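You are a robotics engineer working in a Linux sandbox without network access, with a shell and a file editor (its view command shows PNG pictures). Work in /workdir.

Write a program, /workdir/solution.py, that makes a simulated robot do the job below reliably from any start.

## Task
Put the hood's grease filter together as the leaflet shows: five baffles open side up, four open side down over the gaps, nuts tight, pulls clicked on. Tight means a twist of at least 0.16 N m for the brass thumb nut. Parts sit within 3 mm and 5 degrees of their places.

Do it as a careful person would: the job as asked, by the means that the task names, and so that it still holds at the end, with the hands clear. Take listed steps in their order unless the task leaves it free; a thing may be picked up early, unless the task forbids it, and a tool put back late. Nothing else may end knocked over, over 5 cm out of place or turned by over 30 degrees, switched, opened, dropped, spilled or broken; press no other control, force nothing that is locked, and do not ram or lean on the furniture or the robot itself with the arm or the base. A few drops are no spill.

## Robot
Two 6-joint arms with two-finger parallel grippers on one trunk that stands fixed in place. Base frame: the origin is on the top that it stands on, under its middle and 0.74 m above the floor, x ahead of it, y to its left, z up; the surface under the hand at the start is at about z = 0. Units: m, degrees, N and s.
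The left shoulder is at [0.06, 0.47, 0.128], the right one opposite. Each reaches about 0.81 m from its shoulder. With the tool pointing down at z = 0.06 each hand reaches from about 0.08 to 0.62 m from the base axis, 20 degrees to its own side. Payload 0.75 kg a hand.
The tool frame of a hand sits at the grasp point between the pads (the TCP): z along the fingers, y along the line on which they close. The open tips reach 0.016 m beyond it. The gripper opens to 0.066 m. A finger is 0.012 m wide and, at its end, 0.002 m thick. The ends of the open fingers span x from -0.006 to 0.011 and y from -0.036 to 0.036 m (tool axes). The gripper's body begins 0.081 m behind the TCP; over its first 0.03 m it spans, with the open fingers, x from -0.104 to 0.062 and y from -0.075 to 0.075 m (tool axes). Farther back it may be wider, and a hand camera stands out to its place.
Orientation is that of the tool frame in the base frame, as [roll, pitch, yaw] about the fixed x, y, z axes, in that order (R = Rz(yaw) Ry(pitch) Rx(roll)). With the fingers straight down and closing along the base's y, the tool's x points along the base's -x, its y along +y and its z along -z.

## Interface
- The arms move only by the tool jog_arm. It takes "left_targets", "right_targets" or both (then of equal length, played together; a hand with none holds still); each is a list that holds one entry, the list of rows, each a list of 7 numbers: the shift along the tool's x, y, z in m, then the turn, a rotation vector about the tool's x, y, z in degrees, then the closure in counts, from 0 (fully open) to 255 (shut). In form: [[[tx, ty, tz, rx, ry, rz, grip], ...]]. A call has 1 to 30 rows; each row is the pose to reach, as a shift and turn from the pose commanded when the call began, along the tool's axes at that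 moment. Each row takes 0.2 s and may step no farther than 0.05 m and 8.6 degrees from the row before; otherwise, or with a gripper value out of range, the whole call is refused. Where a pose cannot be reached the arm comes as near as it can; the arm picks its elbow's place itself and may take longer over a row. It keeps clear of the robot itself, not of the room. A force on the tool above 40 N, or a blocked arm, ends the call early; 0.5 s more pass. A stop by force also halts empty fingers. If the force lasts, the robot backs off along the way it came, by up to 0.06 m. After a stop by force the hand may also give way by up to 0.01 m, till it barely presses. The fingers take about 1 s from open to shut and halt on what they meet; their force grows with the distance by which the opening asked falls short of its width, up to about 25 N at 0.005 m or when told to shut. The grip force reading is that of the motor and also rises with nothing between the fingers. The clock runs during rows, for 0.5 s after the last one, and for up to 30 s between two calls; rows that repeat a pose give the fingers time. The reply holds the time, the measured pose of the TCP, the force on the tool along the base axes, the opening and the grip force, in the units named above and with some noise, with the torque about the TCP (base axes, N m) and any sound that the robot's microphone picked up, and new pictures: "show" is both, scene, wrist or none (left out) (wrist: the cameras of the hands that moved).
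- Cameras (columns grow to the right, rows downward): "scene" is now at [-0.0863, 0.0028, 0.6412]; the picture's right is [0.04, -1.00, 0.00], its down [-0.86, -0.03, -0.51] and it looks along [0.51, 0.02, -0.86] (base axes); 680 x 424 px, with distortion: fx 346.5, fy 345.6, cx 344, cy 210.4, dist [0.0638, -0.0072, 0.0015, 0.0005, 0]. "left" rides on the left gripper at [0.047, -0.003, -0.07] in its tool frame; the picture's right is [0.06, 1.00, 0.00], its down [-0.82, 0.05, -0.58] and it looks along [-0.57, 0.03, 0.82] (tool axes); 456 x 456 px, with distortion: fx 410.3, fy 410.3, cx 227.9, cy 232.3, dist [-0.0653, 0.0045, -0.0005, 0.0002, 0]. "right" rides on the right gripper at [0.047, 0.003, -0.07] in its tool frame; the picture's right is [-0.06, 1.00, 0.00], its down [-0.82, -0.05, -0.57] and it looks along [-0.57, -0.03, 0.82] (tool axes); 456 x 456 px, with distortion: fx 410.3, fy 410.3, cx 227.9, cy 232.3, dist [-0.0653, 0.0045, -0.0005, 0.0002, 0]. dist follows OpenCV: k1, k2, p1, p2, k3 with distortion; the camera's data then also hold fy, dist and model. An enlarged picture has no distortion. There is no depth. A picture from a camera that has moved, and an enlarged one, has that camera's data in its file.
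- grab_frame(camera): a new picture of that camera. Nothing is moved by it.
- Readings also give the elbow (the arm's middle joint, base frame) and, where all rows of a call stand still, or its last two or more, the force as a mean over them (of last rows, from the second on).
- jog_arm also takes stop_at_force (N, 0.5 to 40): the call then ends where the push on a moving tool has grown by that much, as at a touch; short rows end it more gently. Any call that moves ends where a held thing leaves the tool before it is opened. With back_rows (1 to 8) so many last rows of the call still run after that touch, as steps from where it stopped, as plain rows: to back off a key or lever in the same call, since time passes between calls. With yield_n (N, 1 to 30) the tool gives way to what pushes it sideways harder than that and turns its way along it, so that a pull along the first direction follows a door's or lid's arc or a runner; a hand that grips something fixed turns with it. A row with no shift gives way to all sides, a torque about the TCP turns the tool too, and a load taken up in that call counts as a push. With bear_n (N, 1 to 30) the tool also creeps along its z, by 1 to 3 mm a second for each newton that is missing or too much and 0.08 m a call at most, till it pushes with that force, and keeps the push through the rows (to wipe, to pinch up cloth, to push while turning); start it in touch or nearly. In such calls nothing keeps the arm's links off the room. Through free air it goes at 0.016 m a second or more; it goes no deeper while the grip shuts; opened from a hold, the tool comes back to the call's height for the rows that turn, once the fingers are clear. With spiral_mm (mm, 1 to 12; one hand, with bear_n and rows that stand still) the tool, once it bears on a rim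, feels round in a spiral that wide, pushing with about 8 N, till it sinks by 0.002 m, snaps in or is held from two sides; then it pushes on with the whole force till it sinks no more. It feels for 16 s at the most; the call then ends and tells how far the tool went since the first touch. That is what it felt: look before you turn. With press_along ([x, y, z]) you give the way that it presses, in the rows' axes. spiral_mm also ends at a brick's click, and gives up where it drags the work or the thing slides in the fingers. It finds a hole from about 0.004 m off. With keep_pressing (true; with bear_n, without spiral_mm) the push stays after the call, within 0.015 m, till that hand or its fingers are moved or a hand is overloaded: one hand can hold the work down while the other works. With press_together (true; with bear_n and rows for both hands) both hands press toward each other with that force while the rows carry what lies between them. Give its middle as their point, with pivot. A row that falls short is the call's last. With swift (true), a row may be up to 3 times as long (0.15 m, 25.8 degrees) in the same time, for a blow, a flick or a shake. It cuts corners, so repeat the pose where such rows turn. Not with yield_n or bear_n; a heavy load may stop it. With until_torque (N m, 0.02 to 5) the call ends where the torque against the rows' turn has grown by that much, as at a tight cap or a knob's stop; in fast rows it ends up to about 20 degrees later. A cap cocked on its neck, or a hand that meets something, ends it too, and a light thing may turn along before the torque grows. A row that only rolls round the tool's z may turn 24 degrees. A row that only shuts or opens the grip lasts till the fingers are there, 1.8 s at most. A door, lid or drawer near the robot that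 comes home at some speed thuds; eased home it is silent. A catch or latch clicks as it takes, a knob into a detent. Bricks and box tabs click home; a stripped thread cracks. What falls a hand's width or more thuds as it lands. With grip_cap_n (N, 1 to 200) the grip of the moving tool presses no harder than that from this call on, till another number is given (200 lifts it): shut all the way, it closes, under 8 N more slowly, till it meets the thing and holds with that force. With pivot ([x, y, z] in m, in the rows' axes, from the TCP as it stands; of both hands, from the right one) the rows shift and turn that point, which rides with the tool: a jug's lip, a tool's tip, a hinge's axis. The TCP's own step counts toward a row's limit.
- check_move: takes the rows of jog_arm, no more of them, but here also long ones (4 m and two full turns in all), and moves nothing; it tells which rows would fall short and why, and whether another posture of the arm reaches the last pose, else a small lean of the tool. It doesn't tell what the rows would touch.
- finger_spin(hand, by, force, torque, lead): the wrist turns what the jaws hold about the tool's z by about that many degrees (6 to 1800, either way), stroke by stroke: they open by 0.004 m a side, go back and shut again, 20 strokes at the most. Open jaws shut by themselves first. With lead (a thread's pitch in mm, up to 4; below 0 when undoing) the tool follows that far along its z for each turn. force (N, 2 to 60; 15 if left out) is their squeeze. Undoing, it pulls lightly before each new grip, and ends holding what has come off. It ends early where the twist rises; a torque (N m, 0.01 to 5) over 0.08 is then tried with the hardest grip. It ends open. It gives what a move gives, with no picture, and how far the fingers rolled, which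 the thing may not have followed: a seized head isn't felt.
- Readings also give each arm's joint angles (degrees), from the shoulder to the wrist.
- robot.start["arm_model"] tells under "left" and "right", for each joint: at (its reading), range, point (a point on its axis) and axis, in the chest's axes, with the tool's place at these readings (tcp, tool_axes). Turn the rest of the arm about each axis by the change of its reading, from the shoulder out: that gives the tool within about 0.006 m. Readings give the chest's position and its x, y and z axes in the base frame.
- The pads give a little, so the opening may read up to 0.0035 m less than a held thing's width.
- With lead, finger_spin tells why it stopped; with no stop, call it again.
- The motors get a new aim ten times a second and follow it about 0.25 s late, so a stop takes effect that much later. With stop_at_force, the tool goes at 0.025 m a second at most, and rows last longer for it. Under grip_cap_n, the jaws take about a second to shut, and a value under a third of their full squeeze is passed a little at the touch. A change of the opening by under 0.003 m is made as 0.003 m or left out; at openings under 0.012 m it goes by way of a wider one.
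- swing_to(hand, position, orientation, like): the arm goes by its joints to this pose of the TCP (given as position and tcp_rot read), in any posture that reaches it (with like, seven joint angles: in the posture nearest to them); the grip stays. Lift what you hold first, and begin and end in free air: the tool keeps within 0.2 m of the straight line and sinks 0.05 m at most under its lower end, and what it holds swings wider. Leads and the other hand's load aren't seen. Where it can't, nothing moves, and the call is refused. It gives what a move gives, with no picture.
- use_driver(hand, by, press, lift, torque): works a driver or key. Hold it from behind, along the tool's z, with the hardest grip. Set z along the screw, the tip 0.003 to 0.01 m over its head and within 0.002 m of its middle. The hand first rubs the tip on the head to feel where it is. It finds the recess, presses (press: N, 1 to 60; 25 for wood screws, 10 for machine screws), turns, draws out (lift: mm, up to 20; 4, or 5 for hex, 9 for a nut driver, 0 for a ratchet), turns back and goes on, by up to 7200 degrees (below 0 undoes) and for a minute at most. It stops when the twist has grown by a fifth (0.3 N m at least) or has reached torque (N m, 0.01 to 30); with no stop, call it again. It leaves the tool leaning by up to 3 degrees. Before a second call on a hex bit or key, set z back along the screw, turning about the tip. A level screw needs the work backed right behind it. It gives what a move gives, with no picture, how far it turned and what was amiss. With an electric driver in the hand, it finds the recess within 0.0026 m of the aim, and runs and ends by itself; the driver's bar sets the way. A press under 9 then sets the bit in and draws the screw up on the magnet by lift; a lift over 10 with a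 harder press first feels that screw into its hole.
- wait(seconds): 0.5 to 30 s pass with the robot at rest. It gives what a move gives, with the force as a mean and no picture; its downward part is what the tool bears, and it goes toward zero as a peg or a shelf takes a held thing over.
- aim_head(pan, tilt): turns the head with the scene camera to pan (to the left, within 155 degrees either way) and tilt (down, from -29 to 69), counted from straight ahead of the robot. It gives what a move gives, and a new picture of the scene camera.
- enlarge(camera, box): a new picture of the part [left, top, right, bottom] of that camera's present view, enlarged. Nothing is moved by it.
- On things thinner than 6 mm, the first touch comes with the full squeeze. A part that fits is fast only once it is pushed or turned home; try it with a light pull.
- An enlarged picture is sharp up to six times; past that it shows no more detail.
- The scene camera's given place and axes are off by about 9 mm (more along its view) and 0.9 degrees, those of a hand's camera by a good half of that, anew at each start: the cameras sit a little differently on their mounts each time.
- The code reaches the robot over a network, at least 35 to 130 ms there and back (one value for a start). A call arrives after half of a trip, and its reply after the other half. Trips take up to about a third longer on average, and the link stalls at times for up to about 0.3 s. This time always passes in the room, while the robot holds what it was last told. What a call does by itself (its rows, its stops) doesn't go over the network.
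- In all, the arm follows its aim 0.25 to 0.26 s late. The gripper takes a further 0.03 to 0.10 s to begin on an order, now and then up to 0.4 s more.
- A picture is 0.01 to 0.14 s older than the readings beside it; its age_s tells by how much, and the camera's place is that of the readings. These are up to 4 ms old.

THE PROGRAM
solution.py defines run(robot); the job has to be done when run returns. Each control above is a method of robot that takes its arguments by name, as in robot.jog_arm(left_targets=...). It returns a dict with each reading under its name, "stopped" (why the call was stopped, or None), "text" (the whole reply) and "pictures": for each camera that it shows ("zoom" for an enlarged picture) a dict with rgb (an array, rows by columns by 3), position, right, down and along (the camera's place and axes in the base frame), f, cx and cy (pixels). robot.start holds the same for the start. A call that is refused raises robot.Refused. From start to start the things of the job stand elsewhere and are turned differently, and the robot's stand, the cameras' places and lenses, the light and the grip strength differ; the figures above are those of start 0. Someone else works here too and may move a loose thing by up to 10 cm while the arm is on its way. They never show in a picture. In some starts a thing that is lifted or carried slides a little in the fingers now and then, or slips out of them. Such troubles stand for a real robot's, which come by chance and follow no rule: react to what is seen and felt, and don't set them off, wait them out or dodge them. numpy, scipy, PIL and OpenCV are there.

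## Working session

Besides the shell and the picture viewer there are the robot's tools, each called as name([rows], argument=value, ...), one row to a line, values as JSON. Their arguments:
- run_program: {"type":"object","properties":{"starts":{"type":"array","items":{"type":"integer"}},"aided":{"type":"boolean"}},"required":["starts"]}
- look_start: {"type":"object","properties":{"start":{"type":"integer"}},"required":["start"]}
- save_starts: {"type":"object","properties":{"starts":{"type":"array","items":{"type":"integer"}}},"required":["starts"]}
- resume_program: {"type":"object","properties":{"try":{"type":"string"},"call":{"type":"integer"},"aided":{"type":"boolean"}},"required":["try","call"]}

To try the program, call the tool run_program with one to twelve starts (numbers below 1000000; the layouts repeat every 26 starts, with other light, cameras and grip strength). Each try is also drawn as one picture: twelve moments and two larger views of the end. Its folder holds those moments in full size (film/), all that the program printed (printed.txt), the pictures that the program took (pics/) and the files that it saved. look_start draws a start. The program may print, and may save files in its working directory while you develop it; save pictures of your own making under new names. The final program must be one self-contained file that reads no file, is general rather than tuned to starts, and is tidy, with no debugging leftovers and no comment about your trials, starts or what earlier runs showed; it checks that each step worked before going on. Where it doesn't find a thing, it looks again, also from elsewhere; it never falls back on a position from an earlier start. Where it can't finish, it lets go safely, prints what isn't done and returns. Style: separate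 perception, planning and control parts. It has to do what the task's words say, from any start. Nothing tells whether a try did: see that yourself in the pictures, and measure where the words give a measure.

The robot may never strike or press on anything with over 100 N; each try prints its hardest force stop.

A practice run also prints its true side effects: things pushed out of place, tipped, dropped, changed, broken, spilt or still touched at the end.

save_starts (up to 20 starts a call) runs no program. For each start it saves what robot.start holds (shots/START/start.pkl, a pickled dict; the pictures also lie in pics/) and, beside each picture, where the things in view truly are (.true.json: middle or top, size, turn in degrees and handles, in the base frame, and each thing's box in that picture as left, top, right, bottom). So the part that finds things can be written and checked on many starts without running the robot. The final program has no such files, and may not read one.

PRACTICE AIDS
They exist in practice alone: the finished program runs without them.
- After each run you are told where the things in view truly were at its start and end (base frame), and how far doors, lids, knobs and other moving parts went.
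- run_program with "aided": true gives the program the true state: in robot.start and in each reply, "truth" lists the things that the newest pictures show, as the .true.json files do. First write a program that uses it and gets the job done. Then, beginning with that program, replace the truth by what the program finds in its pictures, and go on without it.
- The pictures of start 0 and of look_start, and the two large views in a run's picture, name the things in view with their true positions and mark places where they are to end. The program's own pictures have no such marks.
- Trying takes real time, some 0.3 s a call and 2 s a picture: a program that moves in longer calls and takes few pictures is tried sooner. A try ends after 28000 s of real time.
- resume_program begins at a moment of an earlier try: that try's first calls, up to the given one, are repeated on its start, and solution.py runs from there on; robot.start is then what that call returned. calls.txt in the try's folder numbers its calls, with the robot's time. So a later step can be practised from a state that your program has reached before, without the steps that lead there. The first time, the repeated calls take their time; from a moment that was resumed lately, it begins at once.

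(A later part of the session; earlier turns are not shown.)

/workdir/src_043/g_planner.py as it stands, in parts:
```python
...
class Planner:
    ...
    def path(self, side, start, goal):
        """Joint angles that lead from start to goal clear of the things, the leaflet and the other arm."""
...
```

View /workdir/a.png

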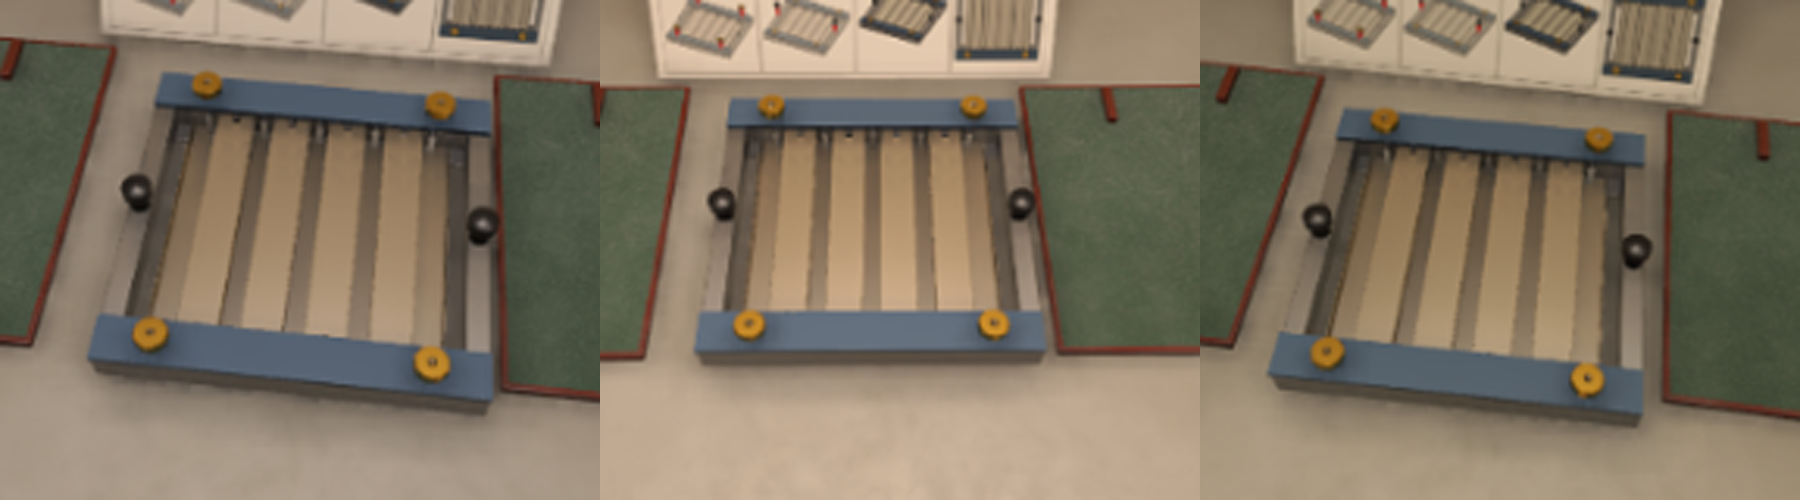

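```bash
cd /workdir; grep -v "jog_arm$" runs/043_start283/calls.txt | awk '{print $4,$5,$6,$7,$8,$9}' | sort | uniq -c | sort -rn | head; cat runs/043_start283/printed.txt; cat src/i_skills.py
```

```text
    243 grab_frame     
     93 enlarge     
     13 aim_head     
      7 swing_to     
Trying again: the thumb nut isn't where it was.
Trying again: the right arm stopped: stopped in row 5 (right hand): the force on the tool passed its limit at 50 N (the readings are from after the stop); the commanded pose is now the measured one.
The grease filter is put together.
# ======================================================================================
# Control: the steps of the work
# ======================================================================================

class Skills:
    """The handling steps. Each looks before it acts, checks its result and raises a Setback if that is wrong."""

    SLIDE_IN_HAND, PIVOT_IN_HAND = spread((5, 0.3, 4), (0.5, 5, 0.5)), spread((1.3, 0.3, 1.1), (0.5, 9, 0.5))
    FRAME_NUDGE = spread((5, 5, 0), (0, 0, 1.2))
    PARK = np.radians([58, -5, 100, 0, 85, 0])

    def __init__(self, link, bench, eyes, finder, planner):
        self.link, self.bench, self.eyes, self.finder, self.planner = link, bench, eyes, finder, planner
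        self.arms = {side: Arm(link, hand) for side, hand in bench.hands.items()}
        self.frame = bench.frame

    # --- getting about

    def travel(self, side, joints):
        arm = self.arms[side]
        if not arm.tracked:
            arm.regain_track()
        arm.follow(self.planner.path(side, arm.goal, joints))

    def _parking(self, side):
        return self.PARK * [self.arms[side].hand.linkage.outward, 1, 1, 1, 1, 1]

    def parked(self, side):
        return np.abs(self.arms[side].goal - self._parking(side)).max() < 3 * DEG

    def park(self, *sides):
        for side in sides:
            if not self.parked(side):
                self.travel(side, self._parking(side))

    def go_to(self, side, tool):
        """Brings a hand to a pose in free air, with the other arm out of the way."""
        hand = self.arms[side].hand
        self.park(OTHER[side])
        self.travel(side, hand.joints_for(hand.leaned(tool)).clip(hand.linkage.lowest, hand.linkage.highest))

    def rise(self, side, back=0.0):
        """Draws the tool back along its own axis by `back`, and then up until it is above everything."""
        arm = self.arms[side]
        drawn = arm.intended() @ shift(z=-back)
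        arm.slide(drawn, shift(z=max(0.0, 0.105 - drawn[2, 3])) @ drawn)
        if gap(arm.hand.pose(), arm.intended())[2] > 25 * MM:
            arm.slide(arm.hand.pose())
            raise Setback(f"the {side} hand is held down")

    def get_clear(self, side):
        """Gets a hand into free air from wherever a setback has left it."""
        arm, thing = self.arms[side], self.bench.held(side)
        if thing and not self.grips(side, thing.kind):
            self.finder.lose(thing)
            thing, arm.load = None, 0.0
        if not thing and arm.closure == 255:
            arm.open_to(max(arm.hand.opening + NARROW_PLAY, 0.04))
        if not self.parked(side):
            self.rise(side, 0.0 if thing else 0.05)

    # --- looking

    def see_frame(self, view):
        """Follows the frame, which the work may push about a little."""
        self.frame.loosen(spread((0.2, 0.2, 0), (0, 0, 0.05)))
        return self.eyes.see(view, self.frame, 0.45, self.FRAME_NUDGE)

    def check_frame(self, *views):
        """Follows the frame in pictures that have to show it; if none does, the head has another look."""
        if not any([self.see_frame(view) for view in views]) and not self.see_frame(self.overview(self.frame)):
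            self.frame.found = False
            raise Setback("the frame isn't where it was")

    def overview(self, *things):
        """A picture of the head's camera that holds these things."""
        return self.eyes.from_head(np.vstack([carry(thing.pose(), thing.shape.corners) for thing in things]), 0.015)

    def look_at(self, side, point, distance, yaws, lean):
        """A picture of a hand's camera that looks at a point, the first of these ways that it can."""
        self.arms[side].ask_opening(FULL_OPENING)
        self.go_to(side, self.planner.viewpoint(side, point, distance, yaws, lean))
        return self.eyes.from_hand(side)

    def examine(self, thing):
        """Looks at a long part with the head's camera and, from the side away from that, with a hand's."""
        place = thing.pose()
        head_side = np.sign(np.cross(place[:3, 0], (self.eyes.head.pose() - place)[:3, 3])[2])
        yaws = heading(place) + head_side * np.radians([90, 55, 125, -90, 20, 160, -45, -135])
        view = self.look_at(self.planner.nearest_side(place[:3, 3]), place[:3, 3], 0.3, yaws, 10 * DEG)
        self.finder.examine([self.overview(thing), view], thing)

    def grips(self, side, kind):
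        """Whether the shut fingers stand as far apart as they do on a part of this kind."""
        return -4 * MM < self.arms[side].hand.opening - kind.width < 3 * MM

    def watch(self, side, thing, *others, bearing=False, fresh=False):
        """Looks at the frame and at a held part, which may have moved in the fingers. Returns whether that shows.

        The head looks too if things are named for it, or if the hand's camera leaves a doubt about a long part.
        A round part that is `bearing` on its seat only pivots. In a `fresh` grip, a baffle's way up is checked.
        """
        if not self.grips(side, thing.kind):
            raise Setback(f"the {thing.kind.name} has left the {side} hand")
        view, before = self.eyes.from_hand(side), thing.local()
        self.see_frame(view)
        if fresh and thing.kind is BAFFLES:
            self.eyes.tell_way_up(view, thing)
        if thing.kind.is_round:
            jumps = [self.PIVOT_IN_HAND, self.SLIDE_IN_HAND][:2 - bearing]
        else:
            jumps = [self.SLIDE_IN_HAND + spread(0, (0.7 * abs(thing.local()[1, 2]) / DEG, 0, 0))]
        seen = self.eyes.see(view, thing, 0.5, *jumps)
        sure = seen and thing.pinned and norm(gap(before, thing.local())[:3]) < 2.5 * MM
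        if others or (thing.kind.is_long and not sure):
            view = self.overview(thing, *others)
            (self.check_frame if self.frame in others else self.see_frame)(view)
            seen |= self.eyes.see(view, thing, 0.5, *jumps)
            seen = seen or self.eyes.see(view, thing, 0.55, 2.5 * self.SLIDE_IN_HAND)
        return seen

    # --- picking up

    def _close_on(self, side, thing, grip):
        """Goes in to a grip from close before it, shuts the fingers and takes the part as held.

        The fingers turn a part square to themselves, though a long one may keep some of a steep slant.
        """
        arm, hand = self.arms[side], self.arms[side].hand
        with contextlib.suppress(Shortfall):
            for _ in range(2):
                arm.learn_sag()
                arm.slide(thing.pose() @ grip, pace=0.25)
                if offset(inv(hand.pose()) @ thing.pose() @ grip)[2] < 3 * MM or arm.push() > 20:
                    break
        x, y, z, _, pitch, _ = offset(inv(hand.pose()) @ thing.pose() @ grip)
        if z > 4 * MM or math.hypot(x, y) > 7 * MM:
            raise Setback(f"the {side} fingers have met something above the {thing.kind.name}")
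        arm.open_to(0.0)
        if not self.grips(side, thing.kind):
            raise Setback(f"the {side} hand missed the {thing.kind.name}")
        slant = math.atan(grip[1, 2] / grip[1, 1])
        kept = 0.5 * slant * (thing.kind.is_long and abs(slant) > 10 * DEG)
        turned = grip @ about(PINCH, turn(X, slant - kept))
        doubt = spread((1, 0.4, 1), (0.7 + abs(kept) / DEG, 1, 0.5))
        thing.put(hand, nudge([x, 0, z, 0, pitch, 0]) @ inv(turned), doubt)
        thing.pinned, thing.examined, arm.load = False, False, thing.kind.mass

    def pick(self, side, thing, tool, place, play):
        """Picks a part up, after a look from above and a close one; if it lies differently, the hand stays empty."""
        arm, spin, grip = self.arms[side], inv(thing.pose()) @ place, inv(place) @ tool

        def as_planned(view, seen):
            if not seen:
                self.finder.refute(thing)
                self.finder.search_view([thing.kind] * thing.kind.is_round, view, 0.62)
                raise Setback(f"the {thing.kind.name} isn't where it was")
            change = gap(place, thing.pose())
            if norm(change[:3]) < (8 + 2 * thing.setbacks) * MM and norm(change[3:]) < (10 + 5 * thing.setbacks) * DEG:
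                return True
            thing.setbacks += 0.5
            self.rise(side)
            return False

        arm.ask_opening(thing.kind.width + play)
        self.go_to(side, tool @ shift(z=-0.09))
        thing.set_loose(thing.pose() @ spin, spread(0, 0))
        least = max(0.5, (0.58 if thing.kind.is_round else 0.68) - 0.07 * thing.setbacks)
        view = self.eyes.from_hand(side)
        support = self.finder.confirm(view, thing, least)
        if not as_planned(view, support):
            return
        arm.slide(thing.pose() @ grip @ shift(z=-0.03))
        view = self.eyes.from_hand(side)
        if not as_planned(view, self.eyes.see(view, thing, min(0.5, 0.82 * support), spread((4, 4, 1), (1, 1, 2)))):
            return
        neighbours = [other for other in self.finder.around(thing, 0.07) if other is not thing]
        if not all(self.finder.still_there(view, other) for other in neighbours):
            raise Setback(f"a part beside the {thing.kind.name} isn't where it was")
        try:
            self._close_on(side, thing, grip)
        except Setback:
            self.finder.refute(thing)
            raise
        self.rise(side)
        self.watch(side, thing, fresh=True)

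    def pass_on(self, side, thing, giving, spin, grip):
        """Hands a part to the other hand."""
        taker = self.arms[OTHER[side]]
        self.go_to(side, giving)
        self.watch(side, thing, thing)
        thing.put(thing.parent, thing.local() @ spin, spread(1.5, 1))
        taker.ask_opening(thing.kind.width + WIDE_PLAY + 4 * MM)
        self.travel(taker.side, taker.hand.joints_for(thing.pose() @ grip @ shift(z=-0.075)))
        taker.learn_sag()
        for back in (0.075, 0.028):
            if back < 0.075:
                taker.slide(thing.pose() @ grip @ shift(z=-back))
            if not self.eyes.see(self.eyes.from_hand(taker.side), thing, 0.5, spread(4, 2)):
                raise Setback(f"the {thing.kind.name} doesn't show to the other hand")
        self._close_on(taker.side, thing, grip)
        giver = self.arms[side]
        giver.open_to(thing.kind.width + WIDE_PLAY + 4 * MM)
        giver.load = 0.0
        giver.slide(giver.intended() @ shift(z=-0.075))
        self.park(side)
        self.watch(taker.side, thing, fresh=True)

    # --- putting down

    def _let_go(self, side, thing):
        arm, place = self.arms[side], thing.pose()
        arm.open_to(thing.kind.width + NARROW_PLAY)
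        arm.load = 0.0
        thing.set_loose(place, spread((2, 2, 1.5), 1))
        self.rise(side, 0.04)

    def set_down(self, side, thing, place):
        """Lays a held part on a free spot."""
        arm = self.arms[side]
        self.go_to(side, shift(z=0.075) @ place @ inv(thing.local()))
        self.watch(side, thing)
        arm.slide(shift(z=0.012) @ place @ inv(thing.local()))
        self.watch(side, thing, thing)
        arm.learn_sag()
        arm.slide(shift(z=-MM) @ place @ inv(thing.local()), pace=0.15)
        self._let_go(side, thing)
        thing.set_loose(place, spread((3, 3, 0.5), 1))

    @staticmethod
    def _downhill(thing):
        """The level direction towards the lower end of a part whose other end has been held up; else nothing."""
        ends = carry(thing.pose(), thing.kind.ends)
        slope = ends[ends[:, 2].argmin()] - ends[ends[:, 2].argmax()]
        return unit(slope * [1, 1, 0]) if slope[2] < -3 * MM else np.zeros(3)

    def _new_aim(self, side, thing, attempt):
        """By how much to shift the aim for a part that was held up.

        A baffle goes towards the end that got in. A round part is tried to both sides along the camera's line of sight.
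        """
        if thing.kind.is_round:
            sight = (self.arms[side].hand.camera.pose() - thing.pose())[:3, 3]
            return (1.4, -2.8, 1.4, 0)[attempt] * MM * unit(sight * [1, 1, 0])
        return (1.6, 1.2, 0.9, 0)[attempt] * MM * self._downhill(thing) * (thing.kind is BAFFLES)

    def _wiggle(self, side, thing, tool):
        """Circles with a part that is held up. A long one slides aside as it is pressed, which is made up for."""
        arm = self.arms[side]
        drift = gap(tool, arm.hand.pose())[:3].clip(-2.5 * MM, 2.5 * MM) * [1, 1, 0] * thing.kind.is_long
        radii = np.array([2.5, 4 if thing.kind.is_round else 2.5]) * MM
        steps = [radius * rot(Z * k * math.pi / 3)[:, 0] for radius in radii for k in range(7)]
        arm.slide(*(pose(step - drift) @ tool for step in [*steps, 0]), pace=0.05)

    def _swing(self, side, bar):
        """Swings a bar about the end that is on its stud, bearing down, so that the other end finds its own."""
        arm, ends = self.arms[side], carry(bar.pose(), bar.kind.ends)
        swings = [about(ends[ends[:, 2].argmin()], turn(Z, angle * DEG)) for angle in (0.7, -0.7, 1.4, -1.4, 0)]
        arm.slide(*(shift(z=-0.5 * k * MM) @ swing @ arm.intended() for k, swing in enumerate(swings)), pace=0.05)

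    def lay_in(self, side, thing, seat, place):
        """Lowers a held part into its seat. It stays in the hand if it has slid so far that the plan is void."""
        arm, spin, aside = self.arms[side], inv(self.frame.pose() @ seat.above(0)) @ place, np.zeros(3)

        def goal(height):
            return pose(aside) @ self.frame.pose() @ seat.above(height) @ spin

        def tool(height):
            return goal(height) @ inv(thing.local())

        def sinks_to(height, margin):
            def held_up():
                return thing.misfit(goal(height))[1] > margin

            arm.slide(tool(height), pace=0.1)
            self.watch(side, thing, bearing=True)
            if held_up() and not self._downhill(thing).any():
                self._wiggle(side, thing, tool(height))
                self.watch(side, thing, bearing=True)
            if held_up() and self._downhill(thing).any() and thing.kind is BARS:
                self._swing(side, thing)
                self.watch(side, thing, bearing=True)
            return not held_up()

        hover, dip = seat.entry + 5 * MM, (6 if thing.kind.is_round else 8) * MM
        margins = (6.5 * MM, 8 * MM) if thing.kind is BARS else (3.5 * MM, min(seat.caught, 4 * MM) + 0.5 * MM)
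        self.go_to(side, tool(max(hover + 0.03, 0.09 - goal(0)[2, 3])))
        for attempt in range(4):
            seen = self.watch(side, thing)
            if arm.hand.leeway(np.array([tool(0), tool(hover)])).min() < -0.5 * DEG:
                self.rise(side)
                return
            for look in range(4):
                arm.slide(tool(hover), pace=0.3)
                seen |= self.watch(side, thing, *[self.frame] * (look == 0))
                arm.learn_sag()
                if thing.misfit(goal(hover))[0] < (0.8 + 0.2 * look) * MM:
                    break
            if not seen and thing.setbacks < 4:
                raise Setback(f"it doesn't show how the {seat.name} lies in the fingers")
            if sinks_to(seat.entry - dip, margins[0]) and sinks_to(-1.5 * MM, margins[1]):
                break
            aside += self._new_aim(side, thing, attempt)
            arm.slide(shift(z=hover + 2 * MM) @ arm.intended())
        else:
            raise Setback(f"the {seat.name} doesn't go into its seat")
        self._let_go(side, thing)
        if not self.sits(side, thing, seat, seat.above(0) @ spin):
            raise Setback(f"the {seat.name} doesn't lie in its seat")
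        seat.take(thing)

    def inspect(self, side, thing, local):
        """Looks with the hand's and the head's camera at a part that should have this pose in the frame.

        Returns how far it is off sideways and upward, or None if it doesn't show.
        """
        views = [self.eyes.from_hand(side), self.overview(self.frame)]
        self.check_frame(*views)
        thing.put(self.frame, local, spread((0.6, 0.6, 0.5), 0.3))
        jump = spread((3, 3, 5), 8) if thing.kind.is_round else spread((2.5, 2.5, 8), (4, 3, 1))
        return thing.misfit(self.frame.pose() @ local) if self.eyes.see_in_all(views, thing, 0.42, jump) else None

    def sits(self, side, thing, seat, local):
        """Whether a part is seen to have this pose in the frame. If not, it counts as loose."""
        misfit = self.inspect(side, thing, local)
        if misfit and seat.admits(*misfit):
            thing.put(self.frame, local, spread(0.5, 0.3))
            return True
        thing.set_loose(thing.pose(), spread(2, 2))
        if not misfit:
            self.finder.lose(thing)
        return False

    def draw_frame(self, side, grip, way):
        """Draws the frame by its near rail."""
        arm, opening = self.arms[side], FRAMES.width + WIDE_PLAY + 4 * MM
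        arm.ask_opening(opening)
        self.go_to(side, self.frame.pose() @ grip @ shift(z=-0.08))
        self.check_frame(self.eyes.from_hand(side))
        arm.slide(self.frame.pose() @ grip)
        arm.open_to(0.0)
        start = arm.hand.pose()
        for _ in range(2):
            share_done = gap(start, arm.hand.pose())[:3] @ way / (way @ way)
            arm.slide(pose(way * np.clip(1 - share_done, 0, 1)) @ arm.intended(), pace=0.2)
        drawn = pose(gap(start, arm.hand.pose())[:3] * [1, 1, 0]) @ self.frame.pose()
        self.frame.set_loose(drawn, spread((4, 4, 0.05), (0.05, 0.05, 2.5)))
        arm.slide(arm.hand.pose())
        arm.open_to(opening)
        self.rise(side, 0.04)
        self.check_frame(self.overview(self.frame), self.eyes.from_hand(side))


class Fastening:
    """Fastens the parts that have been laid on their seats: screws the nuts down and clicks the pulls on."""

    OPENING = NUTS.width + 11 * MM
    SEATING_TWIST, LEAST_TWIST, WANTED_TWIST = 0.11, 0.21, 0.26
    TURNS_DOWN, FLAT = 6.5, 45 * DEG
    PUSHES, HARDEST_PUSH = (0, 12, 20, 26, 31, 36, 41, 46, 51), 29

    def __init__(self, skills):
        self.skills, self.frame = skills, skills.frame
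        self.snaps = 0

    def _over(self, arm, seat, height, roll):
        """The tool's pose with the fingertips this far above the middle of a part that is home in its seat."""
        return arm.hand.upright((self.frame.pose() @ seat.place)[:3, 3] + height * Z, roll)

    def _look(self, arm):
        self.skills.check_frame(self.skills.eyes.from_hand(arm.side))

    def screw(self, seat):
        """Runs a nut down its stud, stroke by stroke, and tightens it."""
        nut = seat.thing
        side, rolls = self.skills.planner.upright_hand(nut.pose()[:3, 3] + 4 * MM * Z, self.OPENING, [nut])
        arm = self.skills.arms[side]
        arm.ask_opening(self.OPENING)
        self.skills.go_to(side, self._over(arm, seat, 0.05, rolls[0]))
        self._look(arm)
        arm.settle(self._over(arm, seat, 0.022, rolls[0]))
        twist = self._run_down(arm, seat, *rolls)
        self.skills.rise(side, 0.03)
        misfit = self.skills.inspect(side, nut, seat.place)
        if seat.turns < 1 and not self.skills.sits(side, nut, seat, seat.above(0)):
            seat.thing = None
            raise Setback("the thumb nut isn't on its stud")
        down = misfit[1] < min(2 + 0.7 * nut.setbacks, 4) * MM if misfit else seat.turns > self.TURNS_DOWN - 1
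        seat.done = down and twist >= self.LEAST_TWIST
        nut.put(self.frame, seat.place if down else seat.above(-3 * MM), spread(0.5, 0.3))
        if not seat.done:
            raise Setback("the thumb nut isn't tight on its bar")

    def _run_down(self, arm, seat, first, last):
        """Grips, rolls, lets go and rolls back until the nut is tight. Returns the twist that it held at last."""
        frictions, twist, misses, seated, doubted = [0.04], 0.0, 0, False, False
        for count in range(64):
            if count % 3 == 0 or misses or seated:
                self._look(arm)
            height = max(self.TURNS_DOWN - seat.turns - 1, -0.5 if seated else 2) - min(misses, 2)
            start = arm.goal[5]
            arm.settle(self._over(arm, seat, height * MM, start))
            arm.open_to(0.0)
            if not self.skills.grips(arm.side, NUTS):
                misses += 1
            elif not seated:
                seated, misses = self._stroke(arm, seat, last, frictions), 0
            else:
                twist = self._tighten(arm, last, np.median(frictions))
                seated, misses = twist >= self.SEATING_TWIST, misses + (not arm.tracked)
                if twist >= self.LEAST_TWIST and seat.turns < self.TURNS_DOWN - 2 and not doubted:
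                    arm.roll(first - arm.goal[5] - DEG)
                    twist, seated, doubted = 0.0, False, True
            seat.turns += (arm.goal[5] - start) / (2 * math.pi)
            arm.open_to(self.OPENING)
            if twist >= self.LEAST_TWIST or misses > 2:
                break
            arm.slide(shift(z=0.007 if arm.tracked else 0.02) @ arm.intended())
            if not arm.tracked:
                arm.regain_track()
            arm.roll(-((arm.goal[5] - first + 3 * DEG) // self.FLAT) * self.FLAT - 0.01 * DEG)
        return twist

    def _stroke(self, arm, seat, last, frictions):
        """Rolls the gripped nut on by a whole number of its flats. Returns whether it has met its seat."""
        angle = max((last - arm.goal[5] + 3 * DEG) // self.FLAT, 1) * self.FLAT
        pace = 0.45 if seat.turns + angle / (2 * math.pi) > self.TURNS_DOWN - 1.1 else 1.0
        if arm.roll(angle, pace, until_torque=self.SEATING_TWIST):
            return True
        if arm.twist() - np.median(frictions) >= self.SEATING_TWIST:
            return True
        frictions.append(arm.twist())
        return False

    def _tighten(self, arm, last, friction):
        """Turns on in small steps until the nut holds the wanted twist. Returns the highest twist reached."""
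        highest = 0.0
        for count in range(14):
            if arm.goal[5] > last - 2 * DEG or highest >= self.WANTED_TWIST:
                break
            if count >= 7 and highest < self.SEATING_TWIST:
                break
            step = np.clip((self.WANTED_TWIST - highest) * 50, 3, 8) * DEG
            if arm.roll(step):
                return highest
            highest = max(highest, arm.twist() - friction)
        arm.roll(-3 * DEG)
        return highest

    def press(self, seat):
        """Pushes a pull down with the fingertips until it is heard to snap on."""
        pull, skills = seat.thing, self.skills
        top = PULL.corners[:, 2].max()
        side, rolls = skills.planner.upright_hand(pull.pose()[:3, 3] + (top + 4 * MM) * Z, 0.0, [pull])
        arm = skills.arms[side]
        roll = np.clip(arm.goal[5], *rolls)

        def tool(height):
            return self._over(arm, seat, top + height, roll) @ shift(-FINGER_MIDDLE)

        felt = False
        if skills.link.snaps == self.snaps:
            arm.ask_opening(4 * MM)
            skills.go_to(side, tool(0.04))
            self._look(arm)
            arm.slide(tool(0.014))
            for _ in range(3):
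                self._look(arm)
                arm.settle(tool(0.006))
                felt |= self._push(arm, tool(-MM))
                arm.slide(tool(0.014))
                if skills.link.snaps > self.snaps:
                    break
            arm.ask_opening(FULL_OPENING)
            skills.rise(side)
        seat.done, self.snaps = skills.link.snaps > self.snaps, skills.link.snaps
        if seat.done:
            pull.put(self.frame, seat.place, spread(0.5, 0.3))
            return
        if not felt:
            skills.finder.lose(pull)
        if not felt or not skills.sits(side, pull, seat, seat.place):
            seat.thing = None
        raise Setback("the pull didn't snap on")

    def _push(self, arm, tool):
        """Bears straight down at a pose, harder and harder, until something snaps. Returns whether it met anything."""
        try:
            for newtons in self.PUSHES:
                arm.load = -newtons / 9.81
                arm.slide(tool, pace=0.1)
                if gap(arm.hand.pose(), tool)[2] > 5 * MM:
                    return False
                if self.skills.link.snaps > self.snaps or arm.push() > self.HARDEST_PUSH:
                    break
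            return True
        finally:
            arm.load = 0.0
```

View /workdir/runs/043_start283/film.png

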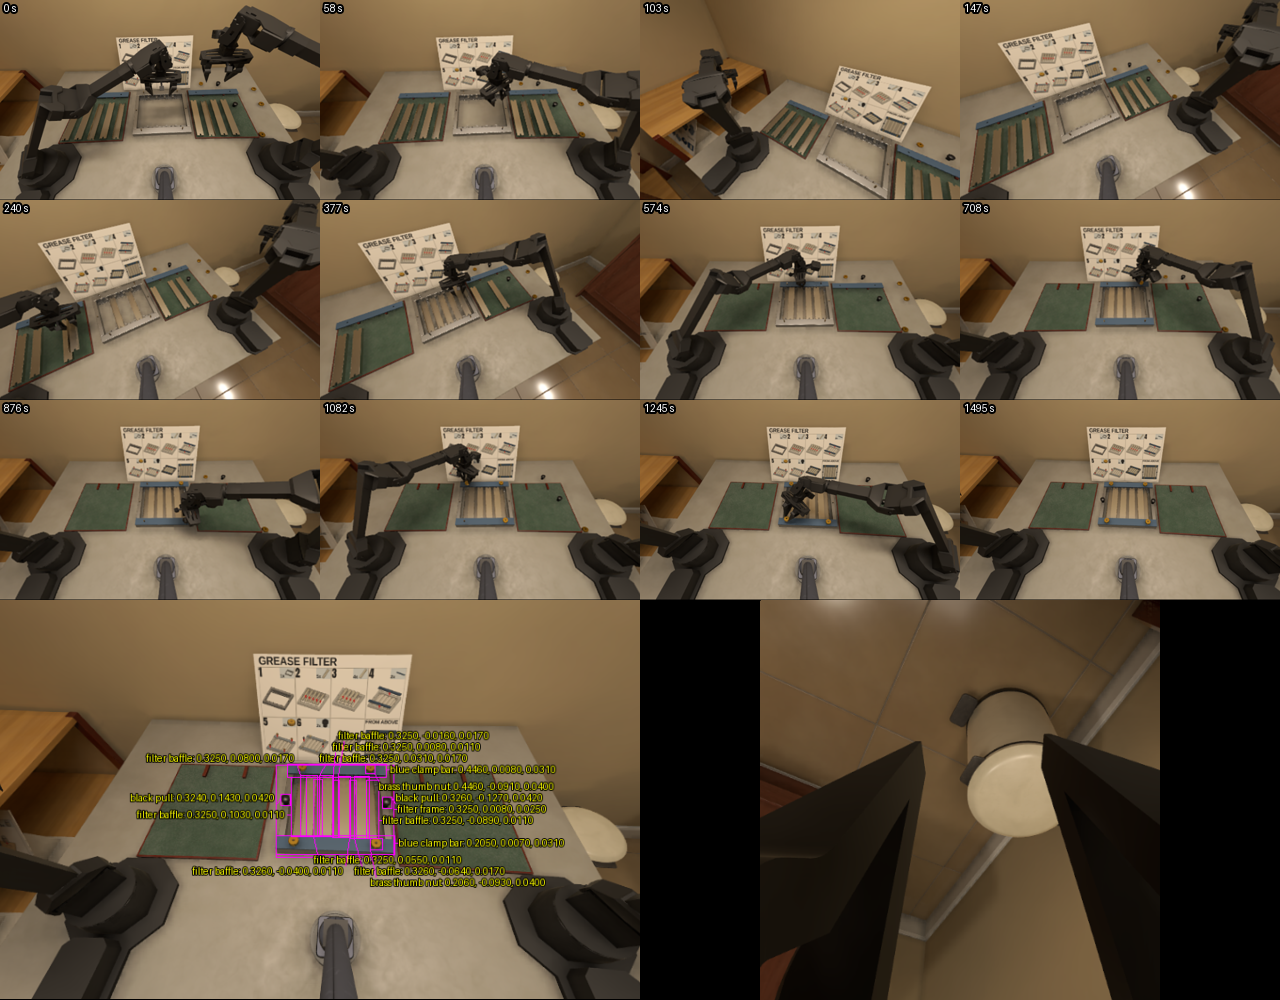

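```bash
cd /workdir/runs/043_start283; cat pics/$(ls pics | grep right.json | head -1); python3 - <<'E'
import json,glob,re,os
calls={}
for l in open('calls.txt'):
    m=re.match(r'(\d+) ([\d.]+) s (.*)',l)
    if m: calls[int(m[1])]=(float(m[2]),m[3])
print(len(calls))
print([ (k,v) for k,v in calls.items() if v[1] in('swing_to','aim_head')])
E
head -5 calls.txt; ls pics | sort -n | grep png | tail -3
```

```text
{"position": [0.2404, -0.2028, 0.3638], "right": [0.0552, 0.9985, -0.0106], "down": [0.8228, -0.0394, 0.5671], "along": [0.5658, -0.04, -0.8236], "f": 410.3, "cx": 227.9, "cy": 232.3, "fy": 410.3, "dist": [-0.0653, 0.0045, -0.0005, 0.0002, 0], "model": "radial", "age_s": 0.121}1014
[(1, (0.9, 'swing_to')), (4, (7.7, 'swing_to')), (33, (76.8, 'aim_head')), (36, (78.4, 'aim_head')), (39, (80.4, 'aim_head')), (45, (92.3, 'aim_head')), (48, (105.2, 'aim_head')), (51, (118.4, 'aim_head')), (53, (124.0, 'aim_head')), (56, (127.8, 'aim_head')), (58, (131.0, 'aim_head')), (245, (406.3, 'aim_head')), (251, (414.8, 'aim_head')), (558, (798.4, 'swing_to')), (645, (940.0, 'swing_to')), (814, (1189.4, 'swing_to')), (834, (1219.2, 'swing_to')), (837, (1224.8, 'aim_head')), (852, (1244.9, 'aim_head')), (918, (1356.3, 'swing_to'))]
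1 0.9 s swing_to
2 5.7 s jog_arm
3 6.9 s jog_arm
4 7.7 s swing_to
5 11.7 s jog_arm
1055_zoom.png
1059_left.png
1061_left.png
```

```bash
cd /workdir; cat src/h_arm.py
```

```text
# ======================================================================================
# Control: one arm
# ======================================================================================

class Link:
    """Passes calls to the robot and their readings to the hands, and counts the snaps that are heard."""

    def __init__(self, robot, hands):
        self.robot, self.hands, self.reply = robot, hands, robot.start
        self.snaps = 0

    def call(self, name, **arguments):
        try:
            reply = getattr(self.robot, name)(**arguments)
        except self.robot.Refused as refusal:
            raise Setback(f"{name} was refused: {refusal}") from refusal
        self.snaps += any(line.startswith("heard") and ("snap" in line or "click" in line)
                          for line in reply["text"].splitlines())
        if "left_position" in reply:
            self.reply = reply
            for hand in self.hands.values():
                hand.read(reply)
        return reply


class Arm:
    """Moves one arm. Its joints are soft and rub, so each command allows for the sag and friction expected.

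    `goal` holds the joint angles at which it is meant to be, and `aim` the pose last commanded for them.
    """

    ROW_SHIFT, ROW_TURN, ROW_ROLL = 0.042, 7.4 * DEG, 23 * DEG
    OUT_OF_REACH = "out of reach"

    def __init__(self, link, hand):
        self.link, self.hand, self.side = link, hand, hand.side
        self.closure, self.load = 0, 0.0
        self.bias = np.zeros(6)
        self.lose_track()

    def softness(self, joints):
        """How far each joint rests beyond its command, and by how much friction can hold it to either side."""
        torques = self.hand.linkage.weight_torques(joints, self.load)
        sag = np.radians([0, 0.133, 0.16, 0.6, 0.6, 0] * torques) + self.bias
        return sag, np.radians([0.13, 0.15 + 0.07 * abs(torques[1]), 0.4, 0.17, 0.25, 0.15])

    def lose_track(self):
        """Guesses the commanded pose from the readings, after a call that went its own way."""
        self.goal = self.hand.joints
        self.aim = self.hand.linkage.tool(self.goal - self.softness(self.goal)[0])
        self.tracked = False

    def regain_track(self):
        """Sets the commanded pose outright. The tool has to be in free air."""
        angles = Rotation.from_matrix(self.aim[:3, :3]).as_euler("xyz", degrees=True)
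        reply = self.link.call("swing_to", hand=self.side, position=self.aim[:3, 3].tolist(),
                               orientation=angles.tolist(), like=self.link.reply[self.side + "_joint angles"])
        if reply["stopped"]:
            self.lose_track()
            raise Setback(f"the {self.side} arm stopped: {reply['stopped']}")
        self.tracked = True

    def _jog(self, steps, **options):
        rows = [[*map(float, step[:3]), *(float(angle) / DEG for angle in step[3:]), self.closure] for step in steps]
        reply = self.link.call("jog_arm", **{self.side + "_targets": [rows]}, **options)
        return reply["stopped"] or (self.OUT_OF_REACH if self.OUT_OF_REACH in reply["text"] else None)

    def _play(self, commands):
        """Sends joint commands as rows."""
        rows = waypoints([self.aim, *map(self.hand.linkage.tool, commands)], 48 * MM, 8.3 * DEG)
        for first in range(0, len(rows), 21):
            poses = rows[first:first + 21]
            stopped = self._jog([offset(inv(self.aim) @ p) for p in poses])
            if stopped:
                self.lose_track()
                trouble = Shortfall if stopped == self.OUT_OF_REACH else Setback
                raise trouble(f"the {self.side} arm stopped: {stopped}")
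            self.aim = poses[-1]

    def follow(self, path, pace=1.0):
        """Runs along a list of joint angles, with a gentle start and stop."""
        path = np.vstack([self.goal, *path])
        steps = [gap(a, b) for a, b in itertools.pairwise(map(self.hand.linkage.tool, path))]
        rows = np.cumsum([0] + [1e-6 + max(norm(s[:3]) / self.ROW_SHIFT, norm(s[3:]) / self.ROW_TURN) for s in steps])
        count = math.ceil(rows[-1] / pace) + 2
        speeds = np.minimum(np.minimum(np.arange(count) + 1, count - np.arange(count)), 3)
        marks = np.cumsum(np.r_[0, speeds]) / speeds.sum() * rows[-1]
        points = np.column_stack([np.interp(marks, rows, angles) for angles in path.T])
        commands = []
        for before, joints in itertools.pairwise(points):
            sag, friction = self.softness(joints)
            commands.append(joints - sag + friction * np.tanh((joints - before) / (0.03 * DEG)))
        self.goal = path[-1]
        self._play(commands)

    def intended(self):
        """The true pose at which the tool is meant to be."""
        return self.hand.links(self.goal)[2]

    def slide(self, *targets, pace=0.5):
        """Moves the tool along straight lines through true poses."""
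        poses = waypoints([self.intended(), *targets], 10 * MM, 3 * DEG)
        self.follow([self.hand.joints_for(self.hand.leaned(tool)) for tool in poses], pace)

    def learn_sag(self):
        """Takes in by how much the joints missed their goal. The tool has to be in free air."""
        self.bias += 0.6 * np.clip(self.hand.joints - self.goal, -0.8 * DEG, 0.8 * DEG)
        self.goal = self.hand.joints

    def settle(self, target):
        """Slides to a pose in free air, and corrects until the readings agree with it."""
        for _ in range(4):
            self.slide(target, pace=0.25)
            miss = gap(target, self.hand.pose())
            self.learn_sag()
            if abs(miss[2]) < 2 * MM and norm(miss[:2]) < 2.5 * MM:
                break

    def roll(self, angle, pace=1.0, **options):
        """Rolls the tool about its own axis. Returns whether it was stopped on the way."""
        count, before = min(math.ceil(abs(angle) / self.ROW_ROLL / pace), 30), self.hand.joints
        stopped = self._jog([np.r_[0, 0, 0, 0, 0, share] for share in np.linspace(0, angle, count + 1)[1:]], **options)
        if stopped:
            self.aim, self.tracked = self.hand.linkage.tool(np.r_[before[:5], self.hand.joints[5]]), False
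            self.goal = np.r_[self.goal[:5], self.hand.joints[5]]
        else:
            self.aim = self.aim @ turn(Z, angle)
            self.goal = self.goal + [0, 0, 0, 0, 0, angle]
        return bool(stopped)

    def twist(self):
        """The torque that resists a forward roll, in N m, with the wrist's own friction."""
        return -float(self.hand.reading[:3, 2] @ self.link.reply[self.side + "_ft_torque"])

    def push(self):
        """The force with which the tool bears down, in N, with the joints' friction."""
        return self.link.reply[self.side + "_force"][2]

    def ask_opening(self, width):
        """Sets the opening that the next rows ask for."""
        self.closure = int(np.clip(round(255 * (1 - width / FULL_OPENING)), 0, 255))

    def open_to(self, width):
        self.ask_opening(width)
        if self._jog([np.zeros(6)]):
            self.lose_track()
```

```bash
cd /workdir/runs/043_start283; sed -n 805,860p calls.txt | tr '\n' ';'; echo; python3 - <<'E'
import json,glob,re,os
fs=sorted(glob.glob('pics/*.json'),key=lambda f:int(os.path.basename(f).split('_')[0]))
for f in fs:
    n=int(os.path.basename(f).split('_')[0])
    if 840<n<910:
        d=json.load(open(f)); print(os.path.basename(f),d['position'],d['along'])
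E
```

```text
805 1176.7 s jog_arm;806 1177.9 s jog_arm;807 1179.7 s jog_arm;808 1179.7 s grab_frame;809 1181.3 s jog_arm;810 1182.3 s jog_arm;811 1186.0 s jog_arm;812 1187.4 s jog_arm;813 1188.6 s jog_arm;814 1189.4 s swing_to;815 1191.3 s jog_arm;816 1191.3 s grab_frame;817 1193.1 s jog_arm;818 1194.1 s jog_arm;819 1194.9 s jog_arm;820 1195.6 s jog_arm;821 1196.4 s jog_arm;822 1198.2 s jog_arm;823 1199.8 s jog_arm;824 1199.9 s grab_frame;825 1199.9 s enlarge;826 1206.5 s jog_arm;827 1208.3 s jog_arm;828 1212.0 s jog_arm;829 1212.0 s grab_frame;830 1214.1 s jog_arm;831 1214.2 s grab_frame;832 1216.4 s jog_arm;833 1218.4 s jog_arm;834 1219.2 s swing_to;835 1222.8 s jog_arm;836 1222.9 s enlarge;837 1224.8 s aim_head;838 1224.9 s enlarge;839 1225.1 s enlarge;840 1229.3 s jog_arm;841 1229.4 s grab_frame;842 1231.1 s jog_arm;843 1231.2 s grab_frame;844 1232.9 s jog_arm;845 1233.8 s jog_arm;846 1235.8 s jog_arm;847 1235.9 s grab_frame;848 1241.0 s jog_arm;849 1241.1 s grab_frame;850 1242.9 s jog_arm;851 1242.9 s grab_frame;852 1244.9 s aim_head;853 1245.0 s enlarge;854 1246.4 s jog_arm;855 1246.5 s grab_frame;856 1248.3 s jog_arm;857 1248.3 s grab_frame;858 1253.4 s jog_arm;859 1254.8 s jog_arm;860 1254.8 s grab_frame;
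859_left.json [0.4062, 0.1351, 0.14] [0.4603, -0.3137, -0.8306]
867_left.json [0.4041, 0.1334, 0.1569] [0.4749, -0.3056, -0.8252]
876_left.json [0.4078, 0.1391, 0.1748] [0.419, -0.3606, -0.8333]
877_zoom.json [-0.0816, 0.0015, 0.646] [0.5617, 0.0108, -0.8273]
881_right.json [0.2364, -0.464, 0.1791] [0.0004, 0.1063, -0.9943]
883_right.json [0.2041, -0.4729, 0.1269] [0.0048, 0.1081, -0.9941]
888_zoom.json [-0.0816, 0.0015, 0.646] [0.5617, 0.0108, -0.8273]
889_scene.json [-0.1141, -0.072, 0.6546] [0.3473, -0.5444, -0.7636]
890_zoom.json [-0.1141, -0.072, 0.6546] [0.3473, -0.5444, -0.7636]
891_zoom.json [-0.1141, -0.072, 0.6546] [0.3472, -0.5444, -0.7636]
893_right.json [0.226, -0.5016, 0.1784] [0.0757, 0.0678, -0.9949]
895_right.json [0.1974, -0.486, 0.1264] [0.075, 0.0572, -0.9956]
899_right.json [0.1842, -0.4791, 0.1885] [0.0688, 0.0612, -0.9958]
901_right.json [0.2099, 0.0987, 0.1877] [0.0315, -0.0837, -0.996]
903_right.json [0.2124, 0.0982, 0.1586] [0.0283, -0.0796, -0.9964]
904_scene.json [-0.0814, 0.0046, 0.6464] [0.5648, 0.0325, -0.8246]
905_zoom.json [-0.0814, 0.0046, 0.6464] [0.5648, 0.0325, -0.8246]
907_right.json [0.2131, 0.0981, 0.1579] [0.0221, -0.0853, -0.9961]
909_right.json [0.2141, 0.0982, 0.151] [0.0172, -0.0784, -0.9968]
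```

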